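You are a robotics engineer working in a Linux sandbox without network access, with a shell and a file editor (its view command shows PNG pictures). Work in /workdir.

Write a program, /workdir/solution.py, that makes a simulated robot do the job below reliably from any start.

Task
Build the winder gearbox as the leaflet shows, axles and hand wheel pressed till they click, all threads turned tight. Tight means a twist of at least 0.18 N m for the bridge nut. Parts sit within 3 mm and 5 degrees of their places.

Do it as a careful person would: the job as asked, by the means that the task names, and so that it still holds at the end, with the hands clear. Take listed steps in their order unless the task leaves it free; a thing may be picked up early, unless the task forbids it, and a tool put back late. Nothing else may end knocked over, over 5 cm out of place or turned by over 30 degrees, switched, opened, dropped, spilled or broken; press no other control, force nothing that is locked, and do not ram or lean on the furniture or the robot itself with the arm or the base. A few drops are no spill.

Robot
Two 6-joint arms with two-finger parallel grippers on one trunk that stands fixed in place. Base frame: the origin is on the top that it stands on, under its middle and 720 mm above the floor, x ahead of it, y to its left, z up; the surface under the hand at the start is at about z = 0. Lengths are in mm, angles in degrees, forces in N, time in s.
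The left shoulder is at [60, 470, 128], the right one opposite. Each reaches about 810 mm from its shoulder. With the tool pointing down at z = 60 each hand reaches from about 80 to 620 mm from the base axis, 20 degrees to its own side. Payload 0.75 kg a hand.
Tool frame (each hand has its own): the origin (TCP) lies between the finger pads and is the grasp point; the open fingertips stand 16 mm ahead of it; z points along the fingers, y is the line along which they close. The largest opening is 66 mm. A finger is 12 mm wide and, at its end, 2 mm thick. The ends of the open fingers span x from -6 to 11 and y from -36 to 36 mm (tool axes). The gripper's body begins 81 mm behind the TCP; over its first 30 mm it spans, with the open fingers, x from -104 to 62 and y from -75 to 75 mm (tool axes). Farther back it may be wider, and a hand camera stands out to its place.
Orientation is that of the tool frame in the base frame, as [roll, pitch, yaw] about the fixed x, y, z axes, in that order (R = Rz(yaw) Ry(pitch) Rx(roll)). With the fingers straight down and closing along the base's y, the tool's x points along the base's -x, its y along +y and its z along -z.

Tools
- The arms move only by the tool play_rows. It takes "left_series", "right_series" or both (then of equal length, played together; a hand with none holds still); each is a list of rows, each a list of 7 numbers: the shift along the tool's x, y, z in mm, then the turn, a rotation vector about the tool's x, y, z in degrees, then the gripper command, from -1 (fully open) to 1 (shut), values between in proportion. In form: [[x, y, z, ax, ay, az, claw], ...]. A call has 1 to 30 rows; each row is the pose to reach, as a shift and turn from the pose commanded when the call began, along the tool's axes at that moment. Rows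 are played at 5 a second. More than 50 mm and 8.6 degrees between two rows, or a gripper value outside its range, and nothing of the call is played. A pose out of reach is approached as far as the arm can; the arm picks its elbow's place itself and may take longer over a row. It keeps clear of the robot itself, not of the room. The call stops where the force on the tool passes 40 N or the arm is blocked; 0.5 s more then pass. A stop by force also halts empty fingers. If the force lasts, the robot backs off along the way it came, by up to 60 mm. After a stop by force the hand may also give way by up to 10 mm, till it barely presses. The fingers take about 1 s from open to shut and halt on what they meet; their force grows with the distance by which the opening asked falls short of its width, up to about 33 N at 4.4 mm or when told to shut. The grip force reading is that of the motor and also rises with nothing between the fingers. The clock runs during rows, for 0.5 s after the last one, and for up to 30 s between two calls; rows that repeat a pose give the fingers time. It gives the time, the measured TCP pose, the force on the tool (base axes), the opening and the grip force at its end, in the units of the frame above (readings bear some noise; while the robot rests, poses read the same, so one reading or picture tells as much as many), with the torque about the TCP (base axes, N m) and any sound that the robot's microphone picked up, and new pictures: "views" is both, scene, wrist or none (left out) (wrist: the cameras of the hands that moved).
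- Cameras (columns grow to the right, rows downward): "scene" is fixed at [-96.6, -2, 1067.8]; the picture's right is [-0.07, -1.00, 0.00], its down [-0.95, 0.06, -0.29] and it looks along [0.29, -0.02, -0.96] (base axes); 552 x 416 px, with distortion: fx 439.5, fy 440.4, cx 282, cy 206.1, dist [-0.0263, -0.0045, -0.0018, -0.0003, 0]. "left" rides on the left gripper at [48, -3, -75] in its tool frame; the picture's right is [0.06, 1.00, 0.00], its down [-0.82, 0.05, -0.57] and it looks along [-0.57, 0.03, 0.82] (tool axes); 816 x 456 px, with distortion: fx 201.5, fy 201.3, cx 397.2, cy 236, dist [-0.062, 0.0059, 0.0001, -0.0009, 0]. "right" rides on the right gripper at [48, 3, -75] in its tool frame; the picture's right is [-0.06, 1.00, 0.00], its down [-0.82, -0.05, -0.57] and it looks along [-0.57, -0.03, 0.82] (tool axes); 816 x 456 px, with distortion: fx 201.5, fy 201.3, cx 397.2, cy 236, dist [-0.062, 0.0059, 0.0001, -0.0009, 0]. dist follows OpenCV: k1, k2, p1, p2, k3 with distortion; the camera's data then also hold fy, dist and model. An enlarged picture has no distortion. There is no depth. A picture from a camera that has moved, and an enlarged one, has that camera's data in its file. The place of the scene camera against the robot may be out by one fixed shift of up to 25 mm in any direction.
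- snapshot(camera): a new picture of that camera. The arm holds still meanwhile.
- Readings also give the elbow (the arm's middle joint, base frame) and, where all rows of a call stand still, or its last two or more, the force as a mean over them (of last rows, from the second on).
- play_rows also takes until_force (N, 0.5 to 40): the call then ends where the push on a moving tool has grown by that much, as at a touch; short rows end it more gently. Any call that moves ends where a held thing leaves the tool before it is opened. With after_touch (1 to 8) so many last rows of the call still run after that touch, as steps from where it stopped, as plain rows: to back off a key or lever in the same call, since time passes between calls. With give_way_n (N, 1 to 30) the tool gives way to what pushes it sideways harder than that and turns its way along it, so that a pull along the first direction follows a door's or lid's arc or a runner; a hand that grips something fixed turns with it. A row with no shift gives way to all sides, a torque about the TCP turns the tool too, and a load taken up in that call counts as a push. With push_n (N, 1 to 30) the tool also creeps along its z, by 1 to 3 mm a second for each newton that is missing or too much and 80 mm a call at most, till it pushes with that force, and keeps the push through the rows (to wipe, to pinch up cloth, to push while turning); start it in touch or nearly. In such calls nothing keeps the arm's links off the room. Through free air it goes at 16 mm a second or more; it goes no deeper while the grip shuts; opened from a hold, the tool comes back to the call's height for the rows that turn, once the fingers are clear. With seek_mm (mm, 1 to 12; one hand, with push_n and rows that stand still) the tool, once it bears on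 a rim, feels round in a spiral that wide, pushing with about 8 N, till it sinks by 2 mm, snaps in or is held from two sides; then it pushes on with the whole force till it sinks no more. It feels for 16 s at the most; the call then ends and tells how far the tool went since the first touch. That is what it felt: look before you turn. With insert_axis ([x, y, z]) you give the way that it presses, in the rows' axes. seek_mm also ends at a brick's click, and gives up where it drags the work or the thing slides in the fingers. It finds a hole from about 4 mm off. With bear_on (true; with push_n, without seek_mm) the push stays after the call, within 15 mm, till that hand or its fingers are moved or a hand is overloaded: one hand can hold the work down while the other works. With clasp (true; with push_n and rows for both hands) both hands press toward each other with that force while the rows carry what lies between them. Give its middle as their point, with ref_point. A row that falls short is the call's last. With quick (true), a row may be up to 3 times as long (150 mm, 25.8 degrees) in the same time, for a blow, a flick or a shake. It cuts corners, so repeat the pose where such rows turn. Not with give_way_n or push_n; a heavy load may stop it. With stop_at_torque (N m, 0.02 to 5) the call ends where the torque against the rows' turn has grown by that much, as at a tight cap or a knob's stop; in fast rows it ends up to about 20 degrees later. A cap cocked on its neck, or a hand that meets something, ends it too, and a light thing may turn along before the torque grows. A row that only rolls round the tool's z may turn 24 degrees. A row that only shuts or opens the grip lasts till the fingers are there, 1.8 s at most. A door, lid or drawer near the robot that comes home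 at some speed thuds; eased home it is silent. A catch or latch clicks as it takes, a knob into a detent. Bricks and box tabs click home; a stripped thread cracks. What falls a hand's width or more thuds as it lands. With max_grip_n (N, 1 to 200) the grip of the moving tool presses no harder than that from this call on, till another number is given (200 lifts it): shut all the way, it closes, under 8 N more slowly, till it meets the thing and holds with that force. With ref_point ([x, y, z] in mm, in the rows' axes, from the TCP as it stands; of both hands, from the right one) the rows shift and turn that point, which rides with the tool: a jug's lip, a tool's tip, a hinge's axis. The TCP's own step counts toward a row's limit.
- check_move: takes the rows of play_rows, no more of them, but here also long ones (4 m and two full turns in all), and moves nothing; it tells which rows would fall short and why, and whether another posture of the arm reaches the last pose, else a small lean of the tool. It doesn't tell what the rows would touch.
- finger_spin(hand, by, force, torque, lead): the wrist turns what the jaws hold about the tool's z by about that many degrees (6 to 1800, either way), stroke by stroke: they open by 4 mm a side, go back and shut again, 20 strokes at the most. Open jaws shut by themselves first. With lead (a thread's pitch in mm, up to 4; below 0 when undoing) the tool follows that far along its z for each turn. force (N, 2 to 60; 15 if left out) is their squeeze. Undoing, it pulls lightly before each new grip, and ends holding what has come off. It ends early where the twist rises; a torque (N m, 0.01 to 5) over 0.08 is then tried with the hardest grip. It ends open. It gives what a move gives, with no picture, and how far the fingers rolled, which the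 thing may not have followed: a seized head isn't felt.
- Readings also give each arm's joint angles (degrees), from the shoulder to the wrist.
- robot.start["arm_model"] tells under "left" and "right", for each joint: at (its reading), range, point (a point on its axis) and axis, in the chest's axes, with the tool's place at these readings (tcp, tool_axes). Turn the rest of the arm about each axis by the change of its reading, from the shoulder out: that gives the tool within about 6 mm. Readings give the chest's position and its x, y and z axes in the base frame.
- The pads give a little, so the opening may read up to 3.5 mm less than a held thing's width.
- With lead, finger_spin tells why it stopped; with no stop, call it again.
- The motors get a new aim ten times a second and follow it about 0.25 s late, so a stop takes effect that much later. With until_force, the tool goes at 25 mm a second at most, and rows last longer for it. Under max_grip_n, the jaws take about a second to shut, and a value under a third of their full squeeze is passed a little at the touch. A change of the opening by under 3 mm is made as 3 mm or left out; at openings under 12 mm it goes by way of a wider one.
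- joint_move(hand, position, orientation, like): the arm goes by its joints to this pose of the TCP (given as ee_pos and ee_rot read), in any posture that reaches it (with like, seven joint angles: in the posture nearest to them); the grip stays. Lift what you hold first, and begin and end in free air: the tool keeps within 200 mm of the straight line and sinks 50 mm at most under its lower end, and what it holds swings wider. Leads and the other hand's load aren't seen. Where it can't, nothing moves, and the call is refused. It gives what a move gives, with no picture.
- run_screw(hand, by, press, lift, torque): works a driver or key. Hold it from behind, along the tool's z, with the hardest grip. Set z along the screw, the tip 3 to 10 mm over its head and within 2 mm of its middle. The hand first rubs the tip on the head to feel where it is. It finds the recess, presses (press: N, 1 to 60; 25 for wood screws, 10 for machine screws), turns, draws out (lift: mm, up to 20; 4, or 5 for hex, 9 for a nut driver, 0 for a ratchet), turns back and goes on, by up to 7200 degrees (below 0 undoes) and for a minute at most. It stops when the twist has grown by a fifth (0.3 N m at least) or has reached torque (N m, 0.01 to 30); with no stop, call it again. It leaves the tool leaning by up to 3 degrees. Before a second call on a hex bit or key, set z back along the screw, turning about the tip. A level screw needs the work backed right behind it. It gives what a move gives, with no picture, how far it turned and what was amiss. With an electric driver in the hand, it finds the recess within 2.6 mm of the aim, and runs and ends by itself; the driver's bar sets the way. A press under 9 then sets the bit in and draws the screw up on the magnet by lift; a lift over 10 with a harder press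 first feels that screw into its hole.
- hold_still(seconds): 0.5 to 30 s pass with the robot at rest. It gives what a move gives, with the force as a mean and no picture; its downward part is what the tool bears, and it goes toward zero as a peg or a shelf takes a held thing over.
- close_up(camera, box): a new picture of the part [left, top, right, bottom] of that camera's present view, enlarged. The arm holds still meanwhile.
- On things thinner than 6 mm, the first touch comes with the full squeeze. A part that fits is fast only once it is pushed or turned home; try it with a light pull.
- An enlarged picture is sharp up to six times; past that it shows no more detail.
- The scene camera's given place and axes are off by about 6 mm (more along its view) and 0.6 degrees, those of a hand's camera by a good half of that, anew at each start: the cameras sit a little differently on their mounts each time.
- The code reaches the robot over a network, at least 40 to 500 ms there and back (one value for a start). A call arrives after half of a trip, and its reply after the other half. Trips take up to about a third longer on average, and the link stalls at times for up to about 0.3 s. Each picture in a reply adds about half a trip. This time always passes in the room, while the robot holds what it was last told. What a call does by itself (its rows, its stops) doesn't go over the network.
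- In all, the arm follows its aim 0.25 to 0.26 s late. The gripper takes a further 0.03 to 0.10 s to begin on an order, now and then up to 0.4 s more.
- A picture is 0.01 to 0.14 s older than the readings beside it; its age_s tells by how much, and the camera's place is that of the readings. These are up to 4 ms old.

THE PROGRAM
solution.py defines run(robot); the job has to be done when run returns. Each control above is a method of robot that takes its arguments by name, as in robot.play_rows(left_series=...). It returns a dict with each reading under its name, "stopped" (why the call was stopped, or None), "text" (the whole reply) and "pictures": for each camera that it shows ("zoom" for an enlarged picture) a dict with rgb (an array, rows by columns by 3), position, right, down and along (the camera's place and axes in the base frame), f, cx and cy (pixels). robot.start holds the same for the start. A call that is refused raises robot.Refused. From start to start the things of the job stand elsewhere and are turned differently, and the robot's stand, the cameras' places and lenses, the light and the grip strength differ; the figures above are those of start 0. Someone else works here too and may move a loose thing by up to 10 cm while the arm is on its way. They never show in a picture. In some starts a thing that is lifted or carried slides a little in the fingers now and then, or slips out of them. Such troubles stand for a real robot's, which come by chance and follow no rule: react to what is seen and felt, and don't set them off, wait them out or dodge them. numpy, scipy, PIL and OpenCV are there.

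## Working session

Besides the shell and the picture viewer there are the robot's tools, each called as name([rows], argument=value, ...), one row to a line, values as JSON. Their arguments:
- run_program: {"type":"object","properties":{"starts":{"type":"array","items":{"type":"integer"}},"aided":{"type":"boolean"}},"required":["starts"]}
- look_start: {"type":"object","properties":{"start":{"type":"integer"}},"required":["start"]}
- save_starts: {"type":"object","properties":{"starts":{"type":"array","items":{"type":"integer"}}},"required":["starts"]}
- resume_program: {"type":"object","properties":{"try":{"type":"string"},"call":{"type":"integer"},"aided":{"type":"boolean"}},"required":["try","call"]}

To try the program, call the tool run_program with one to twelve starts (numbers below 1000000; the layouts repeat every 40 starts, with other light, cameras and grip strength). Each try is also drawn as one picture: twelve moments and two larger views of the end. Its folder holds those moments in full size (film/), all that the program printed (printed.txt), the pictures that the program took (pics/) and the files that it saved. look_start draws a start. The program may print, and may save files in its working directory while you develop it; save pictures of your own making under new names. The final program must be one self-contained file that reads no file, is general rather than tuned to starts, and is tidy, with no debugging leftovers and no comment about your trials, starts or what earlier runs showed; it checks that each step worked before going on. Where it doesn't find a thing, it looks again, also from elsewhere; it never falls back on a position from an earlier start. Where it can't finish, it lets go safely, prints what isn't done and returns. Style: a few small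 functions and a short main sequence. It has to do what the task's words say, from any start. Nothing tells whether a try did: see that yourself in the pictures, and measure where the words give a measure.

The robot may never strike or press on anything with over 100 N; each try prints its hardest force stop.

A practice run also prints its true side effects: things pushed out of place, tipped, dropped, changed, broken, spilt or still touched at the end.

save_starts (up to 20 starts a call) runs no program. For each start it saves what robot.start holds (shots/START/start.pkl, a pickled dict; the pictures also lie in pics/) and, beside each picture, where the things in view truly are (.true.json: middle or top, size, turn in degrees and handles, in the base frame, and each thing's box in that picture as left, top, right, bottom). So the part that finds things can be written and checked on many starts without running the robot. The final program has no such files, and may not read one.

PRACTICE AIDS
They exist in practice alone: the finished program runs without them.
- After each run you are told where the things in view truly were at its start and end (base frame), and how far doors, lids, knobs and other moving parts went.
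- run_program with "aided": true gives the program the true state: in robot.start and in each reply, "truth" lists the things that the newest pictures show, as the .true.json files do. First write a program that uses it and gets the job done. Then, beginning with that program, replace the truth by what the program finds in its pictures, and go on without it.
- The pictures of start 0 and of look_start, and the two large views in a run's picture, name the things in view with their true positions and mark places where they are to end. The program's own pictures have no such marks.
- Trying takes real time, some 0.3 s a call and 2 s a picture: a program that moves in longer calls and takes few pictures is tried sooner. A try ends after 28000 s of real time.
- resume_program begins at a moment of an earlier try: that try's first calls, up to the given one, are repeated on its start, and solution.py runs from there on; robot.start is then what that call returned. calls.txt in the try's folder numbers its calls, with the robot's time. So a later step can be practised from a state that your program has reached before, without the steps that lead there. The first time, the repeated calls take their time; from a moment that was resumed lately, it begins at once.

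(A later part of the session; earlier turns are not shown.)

```bash
cd /workdir && cat src/b_shapes.py
```

```text
# ---------------------------------------------------------------- shapes

Tier = namedtuple("Tier", "foot top radius bevel teeth", defaults=(0, None))


def strokes(corners, spacing=1.0):
    """Points along a chain of corners, each with its direction, as rows of six."""
    corners = np.asarray(corners, float)
    rows = []
    for a, b in zip(corners, corners[1:]):
        count = max(1, round(norm(b - a) / spacing))
        rows += [np.r_[a + (b - a) * (i + 0.5) / count, unit(b - a)] for i in range(count)]
    return np.array(rows)


def circle(radius, z, x=0.0):
    a = np.linspace(0, 2 * np.pi, int(20 + 3 * radius), endpoint=False)
    return np.c_[x + radius * np.cos(a), radius * np.sin(a), z + 0 * a, -np.sin(a), np.cos(a), 0 * a]


def toothed(count, flank, z):
    """The rim of a toothed face with a gap at angle 0; `flank` runs from a tooth's middle on, as (pitches, radius)."""
    pitches, r = np.transpose([(-s, r) for s, r in flank[:0:-1]] + flank)
    angles = 2 * np.pi / count * (np.arange(count)[:, None] + 0.5 + pitches)
    return np.vstack([strokes(np.c_[r * np.cos(a), r * np.sin(a), z + 0 * a], 2) for a in angles])


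class Turned:
    """A round part standing on its foot: tiers about a bore with a bevelled mouth."""

    def __init__(self, *tiers, bore=0.0, mouth=0.0):
        self.tiers, self.bore = tiers, bore + mouth
        self.height, self.radius = tiers[-1].top, max(tier.radius for tier in tiers)
        self.half = np.array([self.radius, self.radius, self.height / 2])
        self.face = max(tiers, key=lambda tier: tier.radius).top
        self.body = max(tiers, key=lambda tier: (tier.top - tier.foot) * tier.radius ** 2)
        self.middle = (self.body.foot + self.body.top) / 2
        self.patch = circle((bore + tiers[-1].radius) / 2, self.height)[:, :3]
        teeth = [tier.teeth[0] for tier in tiers if tier.teeth]
        self.toothed, self.yaws = bool(teeth), [0]
        self.turns = np.arange(0, 360 / min(teeth), 90 / max(teeth)) if teeth else [0]
        rims = [circle(self.bore, self.height)] if bore else []
        rims += [circle(bore, self.height - mouth)] if mouth else []
        for foot, top, radius, bevel, teeth in tiers:
            if teeth:
                rims.append(toothed(*teeth, top))
            else:
                rims += [circle(radius, foot), circle(radius - bevel, top)]
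                rims += [circle(radius, top - bevel)] if bevel else []
        self.rims = np.vstack(rims)

    def edges(self, eye):
        found = [self.rims]
        for tier in self.tiers:
            for side in (1, -1) if not tier.teeth else ():
                a = np.arctan2(eye[1], eye[0]) + side * np.arccos(min(1, tier.radius / norm(eye[:2])))
                x, y = tier.radius * np.cos(a), tier.radius * np.sin(a)
                found.append(strokes([(x, y, tier.foot), (x, y, tier.top - tier.bevel)], 1.5))
        return np.vstack(found)

    def gap(self, p):
        r, z = np.hypot(p[..., 0], p[..., 1]), p[..., 2]
        outside = [np.max([r - radius, foot - z, z - top, (r - radius + z - top + bevel) / 2], axis=0)
                   for foot, top, radius, bevel, _ in self.tiers]
        return np.maximum(np.min(outside, axis=0), self.bore - r if self.bore else -r - 9)


class Lying:
    """A round part on its side, with its foot toward x and the middle of its body over the origin."""

    def __init__(self, shape):
        foot, top, radius = shape.body[:3]
        self.solid, self.body = Turned(*(Tier(*tier[:4]) for tier in shape.tiers)), shape.body
        self.face = self.middle = (shape.radius + radius) / 2
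        slope = heading((top - foot, shape.radius - radius))
        self.at = pose(UP * self.middle, (0, -90 - slope, 0)) @ shift(0, 0, -shape.middle)
        self.rims = carry(self.at, self.solid.rims[:, :3])
        self.half, self.height = abs(self.rims).max(0), self.middle + radius
        self.patch = carry(self.at, strokes([(radius, 0, foot + 1), (radius, 0, top - 1)])[:, :3])
        self.toothed, self.turns, self.yaws = False, range(-12, 13, 3), range(0, 360, 20)

    def edges(self, eye):
        return moved(self.at, self.solid.edges(carry(inv(self.at), eye)))

    def gap(self, p):
        return self.solid.gap(carry(inv(self.at), p))


def upturned(shape, bore=3.15):
    tiers = [Tier(shape.height - top, shape.height - foot, *rest) for foot, top, *rest in shape.tiers]
    return Turned(*tiers[::-1], bore=bore)


class Plate:
    """A slab with rounded corners and circles, as (x, radius), on its top."""

    def __init__(self, length, width, foot, height, corner, circles=()):
        self.half = np.array([length, width, height]) / 2
        self.height = self.face = height
        self.patch = circle(10, height)[:, :3]
        self.toothed, self.turns, self.yaws = False, np.arange(-2.1, 2.2, 0.7), range(0, 180, 20)
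        x, y = self.half[:2]
        sides = [strokes(ends, 3) for z in (foot, height) for s in (1, -1)
                 for ends in ([(corner - x, s * y, z), (x - corner, s * y, z)],
                              [(s * x, corner - y, z), (s * x, y - corner, z)])]
        self.rims = np.vstack(sides + [circle(radius, height, at) for at, radius in circles])

    def edges(self, eye):
        return self.rims

    def gap(self, p):
        return (abs(p - UP * self.half) - self.half).max(-1)


class Fingers:
    """Both fingers in the tool frame, at some opening."""

    def __init__(self, width):
        self.width = width

    def edges(self, eye):
        return np.vstack([strokes((chain + [0, self.width / 2, 0]) * [1, s, 1])
                          for s in (1, -1) for chain in FINGER_EDGES])

    def gap(self, p):
        x, y, back = p[..., 0], abs(p[..., 1]) - self.width / 2, TIP[2] - p[..., 2]
        return np.max([-back, back - 100, 0.105 * back - y, y - np.interp(back, (0, 56, 96), (2, 26, 30)),
                       np.interp(back, (0, 70), (TIP[0] - 5, -29)) - x,
                       x - np.interp(back, (0, 54, 70), (TIP[0] + 5, 20, 30))], axis=0)


TIP = np.array([3.1, 0.0, 16.7])
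FINGER_EDGES = TIP + [[(5, 2, 0), (10.5, 14.3, -28)], [(5, 0, 0), (-5, 0, 0)], [(-5, 0, 0), (-11.7, 1.85, -20)]]

PITCH, STUD_X, BED_TOP, AXLE_FOOT, REST_TOP = 36.35, 115.0, 16.0, 6.0, 12.0
WHEEL_TEETH = 24, [(0, 25.7), (0.075, 25.7), (0.225, 24), (0.3, 21.5), (0.5, 21.5)]
PINION_TEETH = 12, [(0, 13.7), (0.06, 13.7), (0.225, 12), (0.26, 9.5), (0.5, 9.5)]
LOBES = 12, [(0, 13), (0.3, 11.9), (0.5, 11.7)]


def tube(height):
    return Turned(Tier(0, height, 6.5, 0.4), bore=3.15, mouth=0.6)


SHAPES = {
    "bed": Plate(260, 76.1, 2.6, BED_TOP, 8, [(i * PITCH, 3) for i in range(-2, 3)]
                 + [(i * PITCH, radius) for i in (-2, 2) for radius in (14.15, 16.95)]),
    "bridge": Plate(256, 30, 0, 6, 10, [(x, 3.45) for x in (-STUD_X, -PITCH, 0, PITCH, 2 * PITCH, STUD_X)] + [(-2 * PITCH, 7.45)]),
    "rack": Plate(190, 40, 0, 24, 4, [(38 * i, 3.7) for i in range(-2, 3)]), "rest": Plate(170, 46, 0, 12, 2),
    "stud": Turned(Tier(0, 62, 3, 1.2)),
    "axle": Turned(Tier(1.2, 64, 3, 1.2)),
    "short spacer": tube(9), "medium spacer": tube(18), "long spacer": tube(27), "pillar": tube(48),
    "input gear": Turned(Tier(0, 8, 13.7, 0, PINION_TEETH), Tier(8, 59, 7, 0.4), Tier(59, 67, 5, 0.4),
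                         bore=3.15, mouth=0.5),
    "double gear": Turned(Tier(0, 8, 25.7, 0, WHEEL_TEETH), Tier(8, 17, 13.7, 0, PINION_TEETH), bore=3.15),
    "output gear": Turned(Tier(0, 8, 25.7, 0, WHEEL_TEETH), Tier(8, 20, 15.3), bore=3.15),
    "nut": Turned(Tier(0, 4, 6.5), Tier(4, 15, 13, 0, LOBES), bore=3.15),
    "hand wheel": Turned(Tier(0, 15, 21, 2)),
}
FALLEN = {"lying " + name: Lying(shape) for name, shape in SHAPES.items() if isinstance(shape, Turned)}
FALLEN.update({"upturned " + name: upturned(SHAPES[name], bore)
               for name, bore in (("double gear", 3.15), ("output gear", 3.15), ("nut", 3.15), ("hand wheel", 5))})
SHAPES.update(FALLEN)

NOWHERE = shift(0, 0, -999)


class Thing:
    """A shape at a pose; with a `base`, the pose is reckoned from that thing and rides with it."""

    def __init__(self, name, at, base=None, shape=None):
        self.name, self.at, self.base, self.shape = name, at, base, shape or SHAPES[name]
        self.kind = re.sub("^(lying|upturned) ", "", name)  # its name when upright
        self.step = None  # the leaflet's step that it was fitted for
        self.origin = self.stance = None  # while held: where it stood, and the hand's yaw and lean for placing it
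        self.turned, self.tight = 0, False  # of a nut

    @property
    def T(self):
        return self.at if self.base is None else self.base.T @ self.at

    @T.setter
    def T(self, T):
        self.at = T if self.base is None else inv(self.base.T) @ T

    def take_for(self, name):
        self.name, self.shape = name, SHAPES[name]

    def lose(self):
        self.at, self.base, self.step, self.turned = NOWHERE, None, None, 0
        self.take_for(self.kind)

    def gap(self, points):
        """Roughly how far these points lie outside of it."""
        return self.shape.gap(carry(inv(self.T), points))

    @property
    def place(self):
        return self.T[:3, 3]

    def cage(self, margin):
        """The corners of a box round it."""
        x, y = self.shape.half[:2] + margin
        return carry(self.T, [(i * x, j * y, z) for i in (1, -1) for j in (1, -1) for z in (0, self.shape.height)])
```

```bash
cd /workdir && sed -n 1,340p src/h_job.py
```

```text
# ---------------------------------------------------------------- the bench

Step = namedtuple("Step", "name x z entry")  # a seat on the bed, and the height at which the part meets its pin
LEAFLET = [*(Step("axle", i * PITCH, AXLE_FOOT, BED_TOP) for i in range(-2, 3)),
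           Step("short spacer", 0, 16, 70), Step("medium spacer", PITCH, 16, 70), Step("long spacer", 2 * PITCH, 16, 70),
           Step("input gear", -2 * PITCH, 16, 70), Step("double gear", -PITCH, 16, 70), Step("double gear", 0, 25, 70),
           Step("double gear", PITCH, 34, 70), Step("output gear", 2 * PITCH, 43, 70),
           Step("pillar", -STUD_X, 16, 78), Step("pillar", STUD_X, 16, 78), Step("bridge", 0, 64, 78),
           Step("nut", -STUD_X, 70, 78), Step("nut", STUD_X, 70, 78), Step("hand wheel", -2 * PITCH, 75, 83)]


class Bench:
    """The two arms and all that is known to stand on the table."""

    def __init__(self, robot):
        readings = dict(robot.start)
        self.arms = [Arm(robot, side, readings) for side in (1, -1)]
        self.bed, self.rack = Thing("bed", NOWHERE), Thing("rack", NOWHERE)
        self.backdrop, self.rests, self.tours, self.calibrated = 340, [], 0, False
        self.last, self.loose, self.meshed = LEAFLET[0], 0, True
        self.things = [self.bed, self.rack, *(Thing("stud", shift(x, 0, BED_TOP), self.bed) for x in (-STUD_X, STUD_X)),
                       *(Thing("axle", shift(38 * i, 0, AXLE_FOOT), self.rack) for i in range(-2, 3)),
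                       *(Thing(step.name, NOWHERE) for step in LEAFLET if step.name != "axle")]

    def others(self, part):
        return [thing for thing in self.things if thing is not part]

    def family(self, part):
        """The part and what rides on it, but for what may turn its teeth any way."""
        return [part] + [thing for thing in self.things if thing.base is part and not thing.shape.toothed]

    def is_free(self, place):
        return all(thing.gap(place + UP) > 5 for thing in self.things)

    def held(self, arm):
        return next((thing for thing in self.things if thing.base is arm), None)

    def open_steps(self):
        """What is left to do, in order; the farthest axle hole comes first, so that the nearer ones can pass axles on."""
        steps = [step for step in LEAFLET if all(thing.step != step for thing in self.things)]
        axles = sorted((step for step in steps if step.name == "axle"),
                       key=lambda step: -norm(carry(self.bed.T, (step.x, 0, 0)) - SHOULDER))
        return axles + steps[len(axles):]

    @property
    def pops(self):
        return sum(arm.pops for arm in self.arms)

    def unclicked(self):
        fits = [thing for thing in self.things if thing.step and thing.name in ("axle", "hand wheel")]
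        return fits if sum(arm.clicks for arm in self.arms) + self.loose < len(fits) else []

    def slack_nuts(self):
        return [thing for thing in self.things if thing.step and thing.name == "nut" and not thing.tight]

    def make_way(self, arm):
        """Parks the other arm; a stop of either arm shifts the commands of both, so both are sent afresh."""
        for other in self.arms:
            parking = downward((250, 470 * other.side, 230), 180)
            if other is not arm and norm((other.T - parking)[:3, 3]) > 40:
                other.travel(parking, rest=0)
                for each in self.arms:
                    each.astray = True

    def tour(self):
        """Pictures of the whole table top, taken from other places each time."""
        aside = (0, 0, 30, -25)[self.tours % 4]
        self.tours += 1
        for arm in [arm for arm in self.arms if not self.held(arm)]:
            self.make_way(arm)
            arm.opening = 66
            for x, y in ((320, 120), (125, 100), (135, 260), (320, 300), (300, 500)):
                arm.travel(downward((x, (y + aside) * arm.side, 270), 180 + aside), rest=4)
                yield arm.look()


# ---------------------------------------------------------------- handling


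def holds(arm, part):
    return abs(arm.width + 1.5 - GRIPS[part.name].width) < 2.7


def approach(move, part, height):
    """The hand's pose with the fingertips so high above the part's foot."""
    yaw = move.pick_yaw
    if len(part.shape.yaws) > 1:
        yaw += wrap(2 * (heading(part.T[:3, 0]) - yaw)) / 2
    return hand_at(part.place + UP * height, yaw, move.lean) @ shift(TIP[0] * (part.name == "nut"), 0, 0)


def hover(bench, move, part):
    bench.make_way(move.arm)
    move.arm.opening = GRIPS[part.name].width + 12
    move.arm.travel(approach(move, part, CLEAR + 5 - part.place[2]), rest=4)


def unhindered(move, part):
    """The move, with the hand turned a little if the arm's own foot would be in its way down."""
    inward = unit((SHOULDER * [1, move.arm.side, 0] - part.place) * [1, 1, 0])
    heights = np.linspace(CLEAR, GRIPS[part.name].height, 8)
    for margin, turn in product((6, 3, 0), (0, -15, 15, -30, 30)):
        turned = move._replace(pick_yaw=move.pick_yaw + turn)
        if move.arm.reaches(pose(margin * (inward - UP)) @ approach(turned, part, height) for height in heights):
            P('unhindered', margin, turn)
            return turned
    return move


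def grasp(bench, move, part):
    hover(bench, move, part)
    arm, grip, move = move.arm, GRIPS[part.name], unhindered(move, part)
    for reach, height, step in ((12, part.shape.height + 8, 20), (3, grip.height, 8)):
        if not locate(bench, arm, part, reach):
            raise Trouble(f"the {part.name} is not where it was")
        arm.lower(approach(move, part, height), step, rest=4 if reach > 3 else 2)
    arm.grip(0)
    held = inv(arm.T) @ part.T
    P('gripped', arm.width, carry(inv(held), TIP))
    if not holds(arm, part):
        raise Trouble(f"the fingers missed the {part.name}")
    held[1, 3] -= carry(held, UP * grip.height)[1]
    part.origin, part.stance, part.base, part.at = part.T, (move.place_yaw, move.lean), arm, held


def pick(bench, move, part):
    grasp(bench, move, part)
    part.step = None
    move.arm.glide(pose(UP * 20) @ move.arm.T, rest=0)
    move.arm.glide(pose(UP * max(0, CLEAR - part.place[2])) @ move.arm.T, step=30, rest=0)


def let_go(arm, part, base, T):
    arm.glide(arm.T, rest=0)
    arm.grip(arm.width + 12, max_grip_n=200)
    part.base = base
    part.T = T
    arm.rise(CLEAR + 15, rest=3)


def clear_hands(bench):
    """Lifts both hands out of the work and notes what they have lost."""
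    for arm in bench.arms:
        part = bench.held(arm)
        if part and not holds(arm, part):
            part.lose()
        if not bench.held(arm):
            arm.grip(min(66, arm.width + 12), max_grip_n=200)
        if carry(arm.T, TIP)[2] < CLEAR + 60:
            arm.rise(CLEAR + 60)


def turned_to_place(part, place):
    """The pose that the held part gets at this place when the hand turns as planned."""
    return pose(place, (0, 0, heading((downward(place, *part.stance) @ part.at)[:3, 0])))


def set_down(bench, part, T):
    """Stands the held part on the table."""
    arm = part.base
    arm.travel(pose(UP * CLEAR) @ T @ inv(part.at), rest=0)
    arm.glide(pose(UP * 18) @ T @ inv(part.at), step=25, rest=4)
    see_held(arm.look(part.cage(8)), part)
    arm.lower(pose(UP * 5) @ T @ inv(part.at))
    arm.glide(pose(-UP - arm.lag) @ T @ inv(part.at), step=3)
    let_go(arm, part, None, T)


FEELERS = np.array([(0, 0), (0, 0), (-1, 0), (1, 0), (0, 1), (0, -1), (-2, 0), (2, 0), (-3, 0), (3, 0)]) * 1.25


class Fitting:
    """A held part on its way to its seat on the bed."""

    def __init__(self, bench, part, step):
        self.bench, self.arm, self.part, self.step = bench, part.base, part, step
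        self.arm.snapped = False

    @property
    def seat(self):
        """The part's pose on the bed: turned as the hand was planned to stand, and so that its teeth mesh."""
        bed, place = self.bench.bed.T, (self.step.x, 0, self.step.z)
        yaw = heading((inv(bed) @ turned_to_place(self.part, carry(bed, place)))[:3, 0]) * (self.part.name != "bridge")
        for gear in self.bench.things if "gear" in self.part.name else ():
            if gear.step and gear.shape.toothed and abs(gear.step.x + PITCH - self.step.x) < 1:
                yaw -= wrap(24 * yaw + 12 * heading(gear.at[:3, 0]) + 180) / 24
        return pose(place, (0, 0, yaw))

    @property
    def height(self):
        return carry(inv(self.bench.bed.T), self.part.place)[2]

    @property
    def offset(self):
        return norm(carry(inv(self.bench.bed.T @ self.seat), self.part.place)[:2])

    @property
    def clicked(self):
        return self.part.name == "axle" and self.arm.snapped

    @property
    def entered(self):
        return self.clicked or self.height < self.step.entry - (1.2 if self.part.name == "nut" else 3.5)

    def hand(self, z, nudge=pose()):
        return self.bench.bed.T @ shift(0, 0, z - self.step.z) @ self.seat @ nudge @ inv(self.part.at)

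    def come_over(self):
        self.bench.make_way(self.arm)
        self.arm.travel(self.hand(max(CLEAR, self.step.entry + 34)), rest=0)

    def line_up(self, above, aside=0):
        """Holds the part over its seat, or so far beside it, and looks at both in one picture."""
        arm, part, bed = self.arm, self.part, self.bench.bed
        T = self.hand(self.step.entry + above)
        arm.glide(T @ shift(0, aside * np.sign(T[:3, 1] @ (WORK_MIDDLE * [1, arm.side, 0] - T[:3, 3])), 0), step=12, rest=4)
        if part.name == "input gear":
            arm.grip(0, max_grip_n=3)
        if not holds(arm, part):
            raise Trouble(f"the {part.name} has slipped")
        view = arm.look(np.vstack([part.cage(6), carry(bed.T, grid(42, 84) + (self.step.x, 0, BED_TOP))]))
        see_held(view, part)
        see_bed(self.bench, view)

    def touch(self, aside):
        """Lowers the part onto its pin or hole, so far off the middle."""
        point, entry = self.part.at[:3, 3], self.step.entry
        self.arm.lower(self.hand(entry + 5) @ shift(*aside, 0), rest=2)
        self.arm.dip(point, carry(self.hand(entry) @ shift(*aside, 0), point), 7)

    def gauge(self):
        """The part rests at the entry's height, which tells how far off it sits along the camera's line of sight."""
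        sight = self.part.place - carry(self.arm.T, self.arm.mount[:3, 3])
        tip('gauge', self)
        self.part.T = pose(sight * (self.step.entry - self.height) / sight[2]) @ self.part.T
        self.arm.glide(self.hand(self.step.entry + 14), rest=0)

    def coax(self):
        """Works a part that has caught on the bevel further in; one that bears beside it would only tip."""
        arm = self.arm
        for force in (0, 0, 12, 0) if self.part.name != "input gear" else (0,):
            if self.entered or self.offset > (1.8 if self.height > self.step.entry - 1.5 else 3):
                break
            if force:
                arm.glide(arm.T, rest=0)
                arm.push(force, self.part.place)
            else:
                arm.glide(pose(-UP * (3 + max(0, arm.lag[2]))) @ arm.T, step=2)
            tip('coax', self)

    def enter(self):
        """Starts the part on its pin or in its hole, feeling round if it does not go at once.

        Straight over its seat the bridge hides the bed, and an axle's foot can't be told from the hole behind it."""
        part = self.part
        for i, aside in enumerate(FEELERS):
            if part.name == "bridge" and i % 3 == 0:
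                self.line_up(22, 45)
            self.line_up(*((30, 21, 38)[i % 3], 9) if part.name == "axle" else [18])
            if part.name == "nut":
                self.touch((0, 4.5))
                self.gauge()
            self.touch(aside + (0.15 if part.name == "axle" else 0.6, 0))
            tip('enter', self)
            self.coax()
            if part.name == "input gear":
                see_slide(self.arm.look(part.cage(12)), part)
            if self.entered:
                return
            if self.height > self.step.entry + 2:
                self.gauge()
        raise Trouble(f"the {part.name} does not go on")

    def drop(self):
        """Lets the part fall the last bit onto its pin, which a push aside would spring out of the bed."""
        arm, entry = self.arm, self.step.entry
        self.line_up(18)
        self.line_up(7)
        for _ in range(8):
            if not 2 < self.height - entry < 5:
                arm.glide(pose(UP * np.clip(entry + 3.5 - self.height, -2, 2)) @ arm.T, step=1)
            point = self.part.at[:3, 3]
            arm.centre(point, carry(self.hand(self.height), point), 0.35)
            tip('drop', self)
            if self.height - entry < 6 and self.offset < 0.4:
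                break
        arm.grip(arm.width + 5)

    def sink(self):
        """Lowers the part to its seat; one that lands on a neighbour is lifted and turned or shifted a little."""
        turns = [(spin(2, turn), depth) for turn, depth in ((5, 1), (-5, 1), (0, 5), (7.5, 5))]
        shifts = [(shift(x, y, 0), 3) for x, y in ((0, 1.5), (0, -1.5), (1.5, 0), (-1.5, 0))]
        away = pose(self.bench.bed.T[:3, 0] * 0.5 * self.part.shape.toothed)
        for i, (nudge, depth) in enumerate([(pose(), 1)] + (turns if self.part.shape.toothed else shifts)):
            if i:
                self.arm.glide(self.hand(self.height + 3, nudge), step=2, rest=1)
            self.arm.glide(away @ self.hand(self.step.z - depth, nudge), step=8)
            tip('down' if not i else 'again', self)
            if self.offset > (3 if self.part.name == "axle" else 5):
                break
            if self.clicked or self.height < self.step.z + (2.5 if self.part.name == "bridge" else 4):
                return
        raise Trouble(f"the {self.part.name} does not go down")

    def click(self):
        """Pushes an axle home, as far as the fingers' hold allows."""
        borne = self.arm.click(self.part.place, 19)
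        if not self.clicked and (self.offset > 3 or not borne):
            raise Trouble("the axle is not in its hole")

    def release(self):
        let_go(self.arm, self.part, self.bench.bed, self.bench.bed.T @ self.seat)


THREAD = 2170  # degrees that a nut turns from the top of its stud down to the bridge
TIGHT = 0.27  # N m, with a margin for the reading's noise


def stroke(arm, step, drag):
    """Turns the wrist as far as it goes; returns whether the twist stayed light all the way."""
    while arm.command[5] < 149:
        if not arm.roll(min(150, arm.command[5] + 29.5 * step), step, stop_at_torque=0.15) or arm.torque > drag + 0.15:
            return False
    return True


def wrench(arm, drag):
    """Leans on the turn degree by degree; returns whether the twist outgrew the wrist's own drag by enough."""
    for _ in range(15):
        if arm.torque > drag + TIGHT:
            return True
        arm.roll(arm.command[5] + 1, 2)
    return False


def run_down(arm, nut):
    """Turns the held nut stroke by stroke, following it down its stud, till it is tight."""
    low = min(0, 5 - carry(inv(nut.T), carry(arm.T, TIP))[2]) - 2
```

```bash
cd /workdir && sed -n 340,660p src/h_job.py
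```

```text
    low = min(0, 5 - carry(inv(nut.T), carry(arm.T, TIP))[2]) - 2
    start, drag = pose(UP * (low + min(nut.turned, THREAD) / 360)) @ arm.T, [0.15]
    for count in range(12):
        if count:
            arm.grip(38)
        arm.play([np.r_[arm.aim(pose(-UP * min(nut.turned, THREAD) / 360) @ start)[:5], arm.command[5]]])
        if count:
            arm.roll(-150, 22)
            arm.grip(0)
        if not holds(arm, nut):
            break
        begun = arm.q[5]
        try:
            light = stroke(arm, 10.1 if nut.turned < THREAD - 320 else 2.5, np.median(drag))
        finally:
            nut.turned += arm.q[5] - begun
        P('turned', nut.turned, carry(inv(start), arm.T[:3, 3]), arm.reading('ft_force'), arm.torque)
        if light:
            drag.append(arm.torque)
        elif nut.turned > THREAD - 600 and wrench(arm, np.median(drag)):
            nut.tight = True
            P('tight', nut.turned, arm.torque, np.array(drag), carry(inv(start), arm.T[:3, 3]))
            return
    raise Trouble("the nut does not come tight")


def tighten(bench, nut):
    """Screws down a nut that has been started on its stud; if it was let go, it is taken afresh."""
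    if nut.base is bench.bed:
        grasp(bench, best_move(bench, nut, nut.T, nut.T, [0]), nut)
    arm = nut.base
    try:
        run_down(arm, nut)
    finally:
        let_go(arm, nut, bench.bed, bench.bed.T @ shift(nut.step.x, 0, nut.step.z + max(0, THREAD - nut.turned) / 360))
        see_seated(bench, arm, nut)


def press(bench, part):
    """Presses on a part's top with the shut fingertips; returns whether it is home and has stayed so.

    The hand wheel is met with one edge, right on its middle, or the gear under it would pry its axle loose;
    so is an axle whose top lies flush in the bridge."""
    wheel, flush = part.name == "hand wheel", LEAFLET[15] not in bench.open_steps()
    lean, point = (3, TIP + (4, 0, 0)) if wheel else (14, TIP + (5, 0, 0)) if flush else (0, TIP)

    def top(above=0):
        return carry(part.T, UP * (part.shape.height + above))

    def hand(above, aside=0):
        return downward(top(above) + aside, yaw, lean) @ pose(-point)

    _, yaw, arm = min(((*stance(bench, arm, top(), Grip(0, 0), lean, ALL_ROUND, part), arm) for arm in bench.arms), key=first)
    P('press', part.name, part.at[0, 3], arm.name, yaw)
    bench.make_way(arm)
    arm.opening, arm.snapped, pops = 0, False, arm.pops
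    arm.travel(hand(35), rest=4)
    view = arm.look(carry(bench.bed.T, grid(42, 84) + (part.at[0, 3], 0, 40)))
    see_bed(bench, view)
    leaning = np.zeros(3) if flush else see_top(bench, view, part)[1]
    P('leaning', leaning)
    arm.lower(hand(20, leaning))
    arm.lower(hand(5, leaning), rest=2)
    arm.dip(point, top(1.5) + leaning, 0)
    if norm(leaning) > 2 and arm.click(top(), 3) and not arm.snapped:
        arm.centre(point, top(1), 1)
    met = arm.click(top(), 36 if wheel else 26)
    P('pushed', (carry(arm.T, point) - top()) @ arm.T[:3, :3])
    arm.ease(top())
    arm.rise(CLEAR + 15)
    return met and (wheel or arm.pops == pops)


class Pinch:
    """Presses the axle under the input gear home: one hand lifts the gear by its wheel, the other pinches the axle."""

    def __init__(self, bench, axle):
        self.bench, self.axle, self.wheel = bench, axle, next(thing for thing in bench.things if thing.name == "hand wheel")
        _, self.arm, self.yaw, self.lift = team_up(bench, axle, self.wheel)
        self.outward, self.meshed = spin(2, self.yaw)[:3, 0], True

    def go(self, back, above=0, step=4):
        """Brings the fingertips so far short of the axle; returns how high the gear is."""
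        self.arm.glide(pose(UP * above) @ beside(self.axle.place, self.yaw, back), step, rest=3)
        height = see_from_side(self.bench, self.arm)
        if back < STANDBY:
            self.arm.centre(TIP, carry(beside(self.axle.place, self.yaw, back), TIP), 1.2, self.outward)
        return height

    def lift_gear(self):
        """Holds the gear up; one that sat on its neighbour's teeth is also turned a little."""
        arm, wheel, seat, perch = self.lift.arm, self.wheel, self.wheel.at, 0 if self.meshed else 8
        arm.opening, wheel.at = 54, pose(UP * perch) @ seat
        arm.travel(approach(self.lift, wheel, 60), rest=4)
        for reach, height, step in ((8, 23, 10), (3, 6, 5)):
            locate(self.bench, arm, wheel, reach)
            arm.lower(approach(self.lift, wheel, height), step, rest=3)
        arm.grip(0, max_grip_n=3)
        arm.glide(wheel.T @ pose(UP * (GEAR_LIFT - perch), UP * 1.5 * perch) @ inv(wheel.T) @ arm.T, step=3)
        arm.play([arm.repose])
        wheel.at = seat

    def reach_in(self):
        """Pinches the axle under the lifted gear; returns whether it has it."""
        if not all(self.go(back) > 25 for back in (20, 9, 0)):
            return False
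        self.arm.snapped = False
        self.arm.grip(0)
        return holds(self.arm, self.axle)

    def bear_down(self):
        """Feels for the hole, in case the axle came up with the gear, and pushes; returns whether it was borne."""
        arm = self.arm
        base, floor = arm.repose, carry(arm.T, TIP)[2] - 5
        q0, tip0 = arm.q, carry(arm.T, TIP)
        for down, aside in (*product([3], (0, 3, -3, 0)), *product(range(6, 28, 3), [0])):
            if arm.snapped or carry(arm.T, TIP)[2] < floor:
                break
            arm.play([base + arm.leads(carry(arm.T, TIP), aside * self.outward - down * UP)] * 3)
            P('RES', down, aside, (arm.q - q0), (carry(arm.T, TIP) - tip0) @ spin(2, self.yaw)[:3, :3], arm.reading('ft_force'), arm.width)
        arm.play([arm.repose] * 2)
        return carry(arm.T, TIP)[2] > floor

    def let_go(self):
        """Draws back with the fingers so close that the gear's teeth cannot drop between them and hook on."""
        self.arm.grip(10)
        self.lift.arm.grip(54, max_grip_n=200)
        self.meshed = self.go(STANDBY) < 5
        self.arm.grip(13)

    def run(self):
        bench, home = self.bench, False
        bench.make_way(self.arm)
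        self.arm.opening = 13
        self.arm.travel(pose(UP * 100) @ beside(self.axle.place, self.yaw, STANDBY), rest=0)
        self.go(STANDBY, 40, 15)
        self.meshed = self.go(STANDBY, 5, 10) < 5
        for _ in range(8):
            pops = bench.pops
            try:
                self.lift_gear()
                if not home and self.reach_in():
                    self.lift.arm.grip(54, max_grip_n=200)
                    home = self.bear_down()
            finally:
                self.let_go()
            home = not bench.unclicked() or home and bench.pops == pops
            P('RES round', home, self.meshed)
            if home and self.meshed:
                break
        bench.meshed = self.meshed
        clear_hands(bench)


# ---------------------------------------------------------------- the job


def plant(bench, axle, place):
    """Stands the held axle in the bed's hole at this place, to be taken up again."""
    fitting = Fitting(bench, axle, LEAFLET[round(carry(inv(bench.bed.T), place)[0] / PITCH) + 2])
    fitting.come_over()
    fitting.enter()
    fitting.release()
    axle.step = fitting.step if fitting.clicked else None


def stand_up(bench, part):
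    """Brings a fallen part to a bare spot, takes it there with the hand leaning one way and lets it go leaning the other.

    One that was upside down is let go just past its edge, and topples the rest of the way."""
    lying, axle = isinstance(part.shape, Lying), part.kind == "axle"
    early, late, height = (-35, 55, SHAPES[part.kind].middle) if lying else (-42, 74, 37)
    move = best_move(bench, part, part.T, part.T, LEANS)
    if move.cost == np.inf:
        raise Trouble(f"the {part.name} is out of reach")
    arm = move.arm
    spots = bare_spots(bench, part, product(range(110, 320, 40), range(-60 * arm.side, 500 * arm.side, 40 * arm.side)), 28)
    cost, yaw, place = room_to_lean(bench, arm, part, GRIPS[part.name].height, early, spots)
    more, last_yaw, last_place = room_to_lean(bench, arm, part, height, late, free_holes(bench, bench.bed, PITCH) if axle else spots)
    P('stand up', part.name, move.cost, arm.name, cost, yaw, place, more, last_yaw, last_place)
    if cost + more > 30:
        raise Trouble(f"there is no room to stand the {part.kind} up")
    pick(bench, move._replace(place_yaw=yaw + (move.pick_yaw - heading(part.T[:3, 0])) * lying), part)
    set_down(bench, part, turned_to_place(part, place))
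    pick(bench, Move(cost, arm, early, yaw, last_yaw, None), part)
    if axle:
        part.at, part.stance = part.at @ part.shape.at, (last_yaw, late)
        part.take_for("axle")
        plant(bench, part, last_place)
    else:
        T = hand_at(last_place, last_yaw, late)
        T = pose(-UP * carry(T, np.vstack([carry(part.at, part.shape.rims[:, :3]), HAND_CORNERS]))[:, 2].min()) @ T
        arm.travel(pose(UP * (CLEAR + 10)) @ T, rest=0)
        arm.glide(pose(UP * 18) @ T, step=25)
        arm.lower(pose(UP * 7) @ T)
        arm.glide(pose(UP * (-1 if lying else 3) - arm.lag) @ T, step=3)
        P('let go', carry(arm.T, TIP), carry(T, TIP), arm.reading('ft_force'), arm.q)
        let_go(arm, part, None, NOWHERE)
        part.lose()
    clear_hands(bench)


def fetch(bench, step):
    """Takes up a part for this step; what is out of one hand's reach is passed on by way of a stop."""
    for straight in (False, True):
        goal = bench.bed.T @ shift(step.x, 0, step.z)
        parts = [t for t in bench.things if t.name == step.name and not t.step and t.place[2] > NOWHERE[2, 3] / 2]
        if not parts:
            raise Trouble(f"the {step.name} is not to be seen")
        part = min(parts, key=lambda part: best_move(bench, part, part.T, goal, LEANS).cost)
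        move = next_move(bench, part, goal, straight)
        P('move', part.name, part.place, move.cost, move.arm.name, move[2:5], move.goal is goal)
        pick(bench, move, part)
        if move.goal is goal:
            return part
        if part.name == "axle":
            plant(bench, part, move.goal[:3, 3])
        else:
            set_down(bench, part, turned_to_place(part, move.goal[:3, 3]))
    raise Trouble(f"the {step.name} is out of reach")


def install(bench, step):
    part = next(filter(None, map(bench.held, bench.arms)), None) or fetch(bench, step)
    arm, fitting = part.base, Fitting(bench, part, step)
    checkpoint(bench, 'held')
    try:
        fitting.come_over()
        if part.name == "hand wheel":
            fitting.drop()
        else:
            fitting.enter()
        if part.name not in ("input gear", "nut", "hand wheel") and not fitting.clicked:
            fitting.sink()
        if part.name == "axle":
            fitting.click()
    except Trouble as trouble:
        P('SLIP?', trouble, arm.width)
        fell_on = not holds(arm, part) and norm((part.place - carry(bench.bed.T, (step.x, 0, 0)))[:2]) < 10
        if not (fell_on or fitting.clicked):
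            raise
    part.step, bench.last = step, step
    bench.loose *= step != LEAFLET[-1]
    if part.name != "nut":
        fitting.release()
        see_seated(bench, arm, part)


def click_home(bench):
    """Presses what may have come loose, nearest to the last work first, till every fit has clicked and stayed so.

    The axle under the input gear has to wait for the hand wheel, by which that gear can be lifted."""
    covered = LEAFLET[8] not in bench.open_steps()
    for part in sorted(bench.unclicked(), key=lambda part: (abs(part.step.x - bench.last.x), part.name == "axle")):
        if not (covered and part.step == LEAFLET[0]):
            for _ in range(4):
                if not bench.unclicked() or press(bench, part):
                    break
        elif bench.unclicked() and not bench.open_steps():
            Pinch(bench, part).run()
    if bench.unclicked():
        P('TROUBLE loose')
        bench.loose += 1


def build(bench):
    while bench.slack_nuts() or bench.unclicked() or bench.open_steps():
        checkpoint(bench, 'tighten' if bench.slack_nuts() else 'click' if bench.unclicked() else bench.open_steps()[0])
        if bench.slack_nuts():
            tighten(bench, bench.slack_nuts()[0])
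        elif bench.unclicked() and not any(map(bench.held, bench.arms)):
            click_home(bench)
        else:
            install(bench, bench.open_steps()[0])


def put_back(bench, but=None):
    for part in filter(None, map(bench.held, bench.arms)):
        if part.name != but:
            set_down(bench, part, part.origin)


def work(bench):
    """Builds; after a setback it looks the table over and goes on."""
    for _ in range(LIMIT):
        try:
            if not bench.calibrated:
                calibrate(bench)
            put_back(bench, but="axle")
            survey(bench)
            build(bench)
            return
        except Trouble as trouble:
            print("Setback:", trouble)
            P('TROUBLE', trouble)
            clear_hands(bench)


def withdraw(bench):
    """Puts back what is still held and parks both hands."""
    clear_hands(bench)
    put_back(bench)
    bench.make_way(None)


def main(bench):
    for stage in (work, withdraw):
        try:
            stage(bench)
        except Trouble as trouble:
            print("Stopped:", trouble)
    undone = [f"fitting the {step.name}" for step in bench.open_steps()]
    if bench.loose or bench.unclicked():
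        undone.append("clicking every axle and the hand wheel home")
    if not bench.meshed:
        undone.append("meshing the input gear")
    if bench.slack_nuts():
        undone.append("turning both nuts tight")
    print("Not done: " + ", ".join(undone) if undone else "The gearbox is built.")
    P('DONE' if not undone else 'TROUBLE undone %s' % undone[:2])
```

```bash
cd /workdir && cat src/c_vision.py src/f_plan.py
```

```text
# ---------------------------------------------------------------- pictures


class View:
    """A picture taken from the pose T, with the fingers that stand in it."""

    def __init__(self, picture, T, fingers):
        self.rgb = picture["rgb"].astype(np.float32) + 8
        self.f = np.array([picture["f"], picture.get("fy", picture["f"])])
        self.centre = np.array([picture["cx"], picture["cy"]])
        self.T, self.fingers, self.slopes = T, fingers, {}
        self.size, self.white = np.array(self.rgb.shape[1::-1]), np.percentile(self.rgb[::4, ::4], 90, axis=(0, 1))

    def pixels(self, points, camera=None):
        p = carry(inv(self.T if camera is None else camera), points)
        return np.clip(p[..., :2] / np.maximum(p[..., 2:], 1e-3), -9, 9) * self.f + self.centre

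    def sample(self, uv, image=None):
        """Colours at an array of pixels, NaN outside the picture."""
        uv = uv.astype(np.float32)
        return cv2.remap(self.rgb if image is None else image, uv[..., 0], uv[..., 1], cv2.INTER_LINEAR,
                         borderMode=cv2.BORDER_CONSTANT, borderValue=(np.nan,) * 4)

    def colours(self, points):
        return np.nan_to_num(self.sample(self.pixels(points)[None])[0], nan=1)

    def plan(self, z):
        """A map of what lies at the height z round the picture's middle: its cells and their log colours."""
        ray = self.T[:3, :3] @ np.r_[(self.size / 2 - self.centre) / self.f, 1]
        cells = self.T[:3, 3] + ray * (z - self.T[2, 3]) / ray[2] + square(270)
        return cells, np.log(self.sample(self.pixels(cells)))

    def hides(self, points, screens):
        """Which points lie outside the picture, or behind the fingers or one of `screens`."""
        rays = points[:, None] + unit(self.T[:3, 3] - points)[:, None] * SIGHT_STEPS[:, None]
        hidden = (abs(self.pixels(points) / self.size - 0.5) > 0.495).any(1)
        for thing in screens:
            hidden |= (thing.gap(rays) < -0.05).any(1)
        return hidden | (self.fingers.gap(rays) < 0.3).any(1)

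    def outline(self, things, screens=()):
        """The edges of these things that should show."""
        found = [moved(thing.T, thing.shape.edges(carry(inv(thing.T), self.T[:3, 3]))) for thing in things]
        edges = np.vstack(found)
        return edges[~self.hides(edges[:, :3], {*things, *screens})]

    def across(self, edges):
        """Each edge point's pixel, the way across the edge there, and the pixels per mm."""
        uv = self.pixels(edges[:, :3])
        along = self.pixels(edges[:, :3] + 0.1 * edges[:, 3:]) - uv
        depth = carry(inv(self.T), edges[:, :3])[:, 2:]
        return uv, unit(along[:, ::-1] * [1, -1]), self.f[0] / np.maximum(depth, 10)


SIGHT_STEPS = np.r_[0.5, 1, 2, 3, np.arange(4, 60, 2), np.arange(60, 260, 5)]


def moved(T, edges):
    return np.c_[carry(T, edges[:, :3]), edges[:, 3:] @ T[:3, :3].T]


def trace(view, edges, reach):
    """Finds each edge within `reach` mm: its pixel, and the way across it, scaled to mm and by trust."""
    uv, normal, scale = view.across(edges)
    offsets = np.arange(-reach - 1, reach + 1, 0.1)
    line = uv[:, None] + (normal * scale)[:, None] * offsets[:, None]
    aside = (normal[:, ::-1] * [1, -1] * scale)[:, None]
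    colours = np.mean([view.sample(line + aside * s) for s in (-0.25, 0, 0.25)], axis=0)
    sigma = max(1.2, 10 / np.median(scale))
    slope = np.nan_to_num(norm(gaussian_filter1d(colours, sigma, axis=1, order=1), axis=2))
    contrast = np.nan_to_num(2.5 * sigma * slope / gaussian_filter1d(colours.mean(2), sigma, axis=1))
    peak = (slope >= np.roll(slope, 1, 1)) & (slope > np.roll(slope, -1, 1)) & (abs(offsets) < reach)
    merit = peak * np.minimum(contrast, 0.3) * np.exp(-(offsets / reach) ** 2)
    rows, best = np.arange(len(uv)), np.clip(merit.argmax(1), 1, len(offsets) - 2)
    a, b, c = (slope[rows, best + i] for i in (-1, 0, 1))
    offset = offsets[best] + 0.1 * np.clip((a - c) / (2 * (a - 2 * b + c) - 1e-9), -1, 1)
    trust = (merit[rows, best] > 0) * np.clip(contrast[rows, best] / 0.15 - 0.3, 0, 1)
    return uv + normal * scale * offset[:, None], normal / scale * trust[:, None]


def fit(view, T, edges, doubt, reaches=(1.5, 1.0, 0.6, 0.4)):
    """Refines the pose T of what has these edges; `doubt` is how far each freedom may be off.

    Returns the pose and the share of the edges that were met."""
    if len(edges) < 12:
        return T, 0.0
    edges, x = moved(inv(T), edges), np.zeros(6)
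    for reach in reaches:
        uv, normal = trace(view, moved(T @ twist(x), edges), reach)

        def misfit(x):
            off = view.pixels(carry(T @ twist(x), edges[:, :3])) - uv
            return np.r_[(off * normal).sum(1), 0.05 * len(edges) ** 0.5 * x / doubt]

        x = least_squares(misfit, x, loss=lambda z: lenient(z, len(edges)), f_scale=reach / 3, max_nfev=20).x
    trust = norm(normal * view.across(moved(T @ twist(x), edges))[2], axis=1)
    return T @ twist(x), np.mean(trust * (abs(misfit(x)[:-6]) < 0.25 * trust))


def lenient(z, count):
    """A loss that forgives outliers among the first `count` residuals only."""
    loss = np.array([z, np.ones_like(z), np.zeros_like(z)])
    t = 1 + z[:count]
    loss[:, :count] = np.log(t), 1 / t, -1 / t ** 2
    return loss


def match(view, edges, moves, blur):
    """How well the picture bears out these edges, shifted by each of `moves`: up to 1."""
    if len(edges) < 12:
        return np.zeros(len(moves))
    _, normal, scale = view.across(edges)
    sigma = max(0.8, round(2 * blur * np.median(scale)) / 2)
    if sigma not in view.slopes:
        smooth = cv2.GaussianBlur(np.log(view.rgb), (0, 0), sigma)
        view.slopes[sigma] = [cv2.Sobel(smooth, -1, i, 1 - i) * sigma * 0.3 for i in (1, 0)]
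    uv = view.pixels(edges[:, :3] + moves[:, None])
    gx, gy = (np.nan_to_num(view.sample(uv, slope)) for slope in view.slopes[sigma])
    across, whole = ((gx * normal[:, :1] + gy * normal[:, 1:]) ** 2).sum(2), (gx ** 2 + gy ** 2).sum(2)
    return ((2 * across - whole) / (whole + 0.08 ** 2)).mean(1)


def grid(reach, step):
    x, y = np.meshgrid(*[np.arange(-reach, reach + step / 2, step)] * 2)
    return np.c_[x.ravel(), y.ravel(), 0 * x.ravel()]


def square(reach):
    """The cells of a map."""
    count = int(reach / 1.5)
    return grid(count * 1.5, 1.5).reshape(2 * count + 1, -1, 3)


def resemblance(field, pattern):
    """How like the pattern a map is round each cell, up to 1."""
    def mean(image, kernel):
        return cv2.filter2D(image.astype(np.float32), -1, kernel / kernel.sum())

    known, filled = ~np.isnan(field), np.nan_to_num(field)
    shares, means, squares = ([mean(image, np.maximum(sign * pattern, 0)) for sign in (1, -1)]
                              for image in (known, filled, filled ** 2))
    seen = np.minimum(*shares) > 0.8
    means, squares = (np.array(sums) / np.maximum(shares, 0.5) for sums in (means, squares))
    return seen * (means[0] - means[1]) / 2 / np.sqrt(abs(squares.mean(0) - means.mean(0) ** 2) + 0.05 ** 2)


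def peaks(cells, scores, count):
    """The highest summits of a map, as (score, place)."""
    summits = np.where(scores >= cv2.dilate(scores, np.ones((11, 11))), scores, -1).ravel()
    return [(summits[i], cells.reshape(-1, 3)[i]) for i in np.argsort(-summits)[:count]]


def first(pair):
    return pair[0]


# ---------------------------------------------------------------- room for the hand

Grip = namedtuple("Grip", "height width")
GRIPS = {"axle": Grip(27, 6), "short spacer": Grip(4, 13), "medium spacer": Grip(10, 13),
         "long spacer": Grip(18, 13), "pillar": Grip(36, 13), "input gear": Grip(52, 14),
         "double gear": Grip(11.5, 27), "output gear": Grip(13, 30.6), "bridge": Grip(1, 30),
         "nut": Grip(6.5, 26), "hand wheel": Grip(7, 42)}
GRIPS.update({name: Grip(max(2, shape.middle - 3), 2 * shape.body.radius) for name, shape in FALLEN.items()})
WORK_MIDDLE = np.array([250.0, 300.0, 0.0])  # of the left arm
CLEAR = 95.0  # whatever is carried this high passes over everything
HAND_BOXES = np.array([[(-35, -75, -111), (30, 75, -81)], [(-120, -25, -140), (-60, 25, -88)],
                       [(30, -25, -110), (62, 25, -68)], [(-45, -40, -240), (45, 40, -111)]], float)
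HAND_CORNERS = np.array([np.where((i & 1, i & 2, i & 4), *box) for box in HAND_BOXES for i in range(8)])
STANDS = (0, 40, 270, 300), (0, 24, 57, 300)  # heights, and how far the stands at the back lean away there
TRUNK = np.vstack([circle(45, z) for z in (20, 60, 100, 130)] + [circle(22, z, -z / 4) for z in range(80, 400, 20)]
                  + [circle(radius, z) + np.r_[SHOULDER * [1, side, 0], 0, 0, 0] for side in (1, -1)
                     for radius, z in ((110, 10), (110, 50), (110, 88), (85, 88), (55, 130), (55, 180))])[:, :3]


def hand_at(point, yaw, lean=0):
    """The tool's pose with the fingertips at this point."""
    return downward(point, yaw, lean) @ pose(-TIP)


def strain(T, side):
    """How awkward this pose is for an arm; infinite out of reach."""
    span = norm(wrist_of(T, side))
    if span > 592:
        return np.inf
    q = joints_for(T, side)
    if abs(q[5]) > 160 or abs(q[0]) > 150 or not 15 < q[4] < 122:
        return np.inf
    return (q[5] / 110) ** 2 + (max(0, span - 555) / 25) ** 2


def clearance(T, opening, points, backdrop):
    """How near the hand comes to these points and to the leaning backdrop on its way down to T."""
    p = carry(inv(T), points - UP * np.arange(0, 60, 12)[:, None, None])
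    boxes = [np.maximum(low - p, p - high).max(-1).min() for low, high in HAND_BOXES]
    x, _, z = carry(T, HAND_CORNERS).T
    return min(Fingers(opening).gap(p).min(), *boxes, (backdrop + np.interp(z, *STANDS) - x).min())


def crowding(room):
    return max(0, 14 - room) ** 2 / 20 + 30 * (room < 0)


def stance(bench, arm, foot, grip, lean, yaws, part, *obstacles):
    """The cost and yaw of the best way for this arm to take this grip on what stands at `foot`."""
    if norm(foot - SHOULDER * [1, arm.side, 0]) > 570 + 4 * abs(lean):
        return np.inf, 0
    points = np.vstack([TRUNK, *obstacles] + [carry(thing.T, thing.shape.rims[::3, :3]) for thing in bench.others(part)
                                              if norm((thing.place - foot)[:2]) > 5 and not isinstance(thing.shape, Plate)])
    points = np.vstack([points[norm((points - foot)[:, :2], axis=1) < 260], -999 * UP])
    options = [(np.inf, 0)]
    for yaw in yaws:
        low, high = (hand_at((*foot[:2], z + grip.height), yaw, lean) for z in (foot[2], CLEAR))
        cost = max(strain(low, arm.side), strain(high, arm.side))
        if cost < min(options)[0]:
            room = clearance(low, grip.width + 12, points, bench.backdrop + 20 * (part.name == "bridge"))
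            options.append((cost + crowding(room), yaw))
    return min(options)


ALL_ROUND = range(0, 360, 15)
Move = namedtuple("Move", "cost arm lean pick_yaw place_yaw goal")


def best_move(bench, part, start, goal, leans):
    """The handiest way for one arm to bring a part from one pose to another; a nut is turned badly at full stretch."""
    best, ways = Move(np.inf, *[None] * 5), [(ALL_ROUND, ALL_ROUND)]
    if len(part.shape.yaws) > 1:
        ways = [[[heading(T[:3, 0]) + flip] for T in (start, goal)] for flip in (0, 180)]
    for lean, arm, yaws in product(leans, bench.arms, ways):
        cost, chosen = abs(lean) / 6, []
        for T, choice in zip((start, goal), yaws):
            if cost < best.cost:
                extra, yaw = stance(bench, arm, T[:3, 3], GRIPS[part.name], lean, choice, part)
                cost, chosen = cost + extra * (4 if part.name == "nut" and T[2, 3] > BED_TOP else 1), chosen + [yaw]
        if cost < best.cost:
            best = Move(cost, arm, lean, *chosen, goal)
    return best


LEANS = 0, 8, -8, 16, -16, 24, -24


def free_holes(bench, plate, pitch):
    holes = [plate.T @ shift(i * pitch, 0, AXLE_FOOT) for i in range(-2, 3)]
    return [T for T in holes if all(norm(T[:3, 3] - thing.place) > 5 for thing in bench.things)]


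def bare_spots(bench, part, spots, margin):
    """Those of these spots on the table that have room for the part, as poses."""
    spots = np.array([(x, y, 2.0) for x, y in spots])
    room = np.min([thing.gap(spots + UP * thing.place[2]) for thing in bench.others(part) + bench.rests], axis=0)
    return [shift(x, y, 0) for x, y, _ in spots[room > part.shape.half[0] + margin]]


def stops(bench, part):
    """Where a part may be set down on its way: an axle in a free hole, anything else on the bare table."""
    if part.name == "axle":
        return free_holes(bench, bench.bed, PITCH)
    spots = sorted(product(range(95, 320, 20), range(-300, 301, 25)), key=lambda spot: norm(np.abs(spot) + SHOULDER[:2] * (-1, 1)))
    return bare_spots(bench, part, spots, 16)[:40]


def next_move(bench, part, goal, straight):
    """The move to the goal, or to a stop on the way there if two moves are handier than one."""
    last_leans = [0] if part.name == "nut" else LEANS
    best = best_move(bench, part, part.T, goal, last_leans)
    least = best.cost - {"nut": 1, "hand wheel": 1, "bridge": 99}.get(part.name, 3)
    for stop in stops(bench, part) if least > 0 and not (straight and least < np.inf) else ():
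        second = best_move(bench, part, stop, goal, last_leans[:2])
        if second.cost < least and norm((stop - goal)[:3, 3]) > 5:
            first = best_move(bench, part, part.T, stop, LEANS)
            if first.cost + second.cost < least:
                best, least = first, first.cost + second.cost
    if best.cost == np.inf:
        raise Trouble(f"the {part.name} is out of reach")
    return best


def room_to_lean(bench, arm, part, height, lean, places):
    """At which of these places, and at what yaw, this arm best leans so far over: (cost, yaw, place)."""
    plates = [carry(thing.T, thing.shape.rims[:, :3]) for thing in bench.things + bench.rests if isinstance(thing.shape, Plate)]
    grip = Grip(height, GRIPS[part.name].width)
    options = [(*stance(bench, arm, T[:3, 3], grip, lean, range(0, 360, 20), part, *plates), T[:3, 3]) for T in places]
    return min(options, key=first, default=(np.inf, 0, None))


SIDE_LEAN, PINCH_HEIGHT, STANDBY, GEAR_LIFT = 65, 21, 30, 38
HAND_POINTS = np.vstack([list(product(*np.linspace(*box, 5).T)) for box in HAND_BOXES]
                        + [list(product((-28, 28), (-32, 32), (-50, -65)))])
Team = namedtuple("Team", "cost pincher yaw lift")


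def beside(foot, yaw, back=0):
    """The hand's pose from the side, so far short of pinching an axle that stands at `foot`."""
    return hand_at(foot + UP * PINCH_HEIGHT + spin(2, yaw)[:3, 0] * (back - 2), yaw, SIDE_LEAN)


def team_up(bench, axle, wheel):
    """The handiest way for one hand to pinch an axle from the side while the other holds its gear up by the wheel."""
    low = np.vstack([TRUNK] + [carry(thing.T, thing.shape.rims[:, :3]) for thing in bench.things + bench.rests
                               if thing.name in ("rack", "rest", "pillar")])
    best = Team(np.inf, None, None, None)
    for (pincher, lifter), flank, slant in product((bench.arms, bench.arms[::-1]), (1, -1), range(-10, 41, 10)):
        yaw = heading(bench.bed.T[:3, 0]) + flank * (90 + slant)
        poses = [beside(axle.place, yaw, back) for back in (0, STANDBY)]
        cost = max(strain(T, pincher.side) for T in poses) + abs(slant - 15) / 15
        if cost < best.cost:
            elbow, wrist = (frame[:3, 3] for frame in links(joints_for(poses[1], pincher.side), pincher.side)[2:4])
            room = min(*(clearance(T, 14, low, bench.backdrop + 10) for T in poses),
                       norm(np.linspace(elbow, wrist, 12)[:, None] - TRUNK, axis=2).min() - 35)
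            cost += crowding(room)
        for lean in range(-40, 41, 10) if cost < best.cost else ():
            extra, turn = stance(bench, lifter, wheel.place + UP * GEAR_LIFT, GRIPS[wheel.name], lean, ALL_ROUND, wheel,
                                 carry(poses[0], HAND_POINTS))
            if cost + extra + abs(lean) / 20 < best.cost:
                best = Team(cost + extra + abs(lean) / 20, pincher, yaw, Move(extra, lifter, lean, turn, turn, None))
                best_room = room, slant
    if best.cost == np.inf:
        raise Trouble("the hands do not reach the axle under the input gear")
    P('team', best.cost, best.pincher.name, wrap(best.yaw), best_room, best.lift[2:4])
    return best
```

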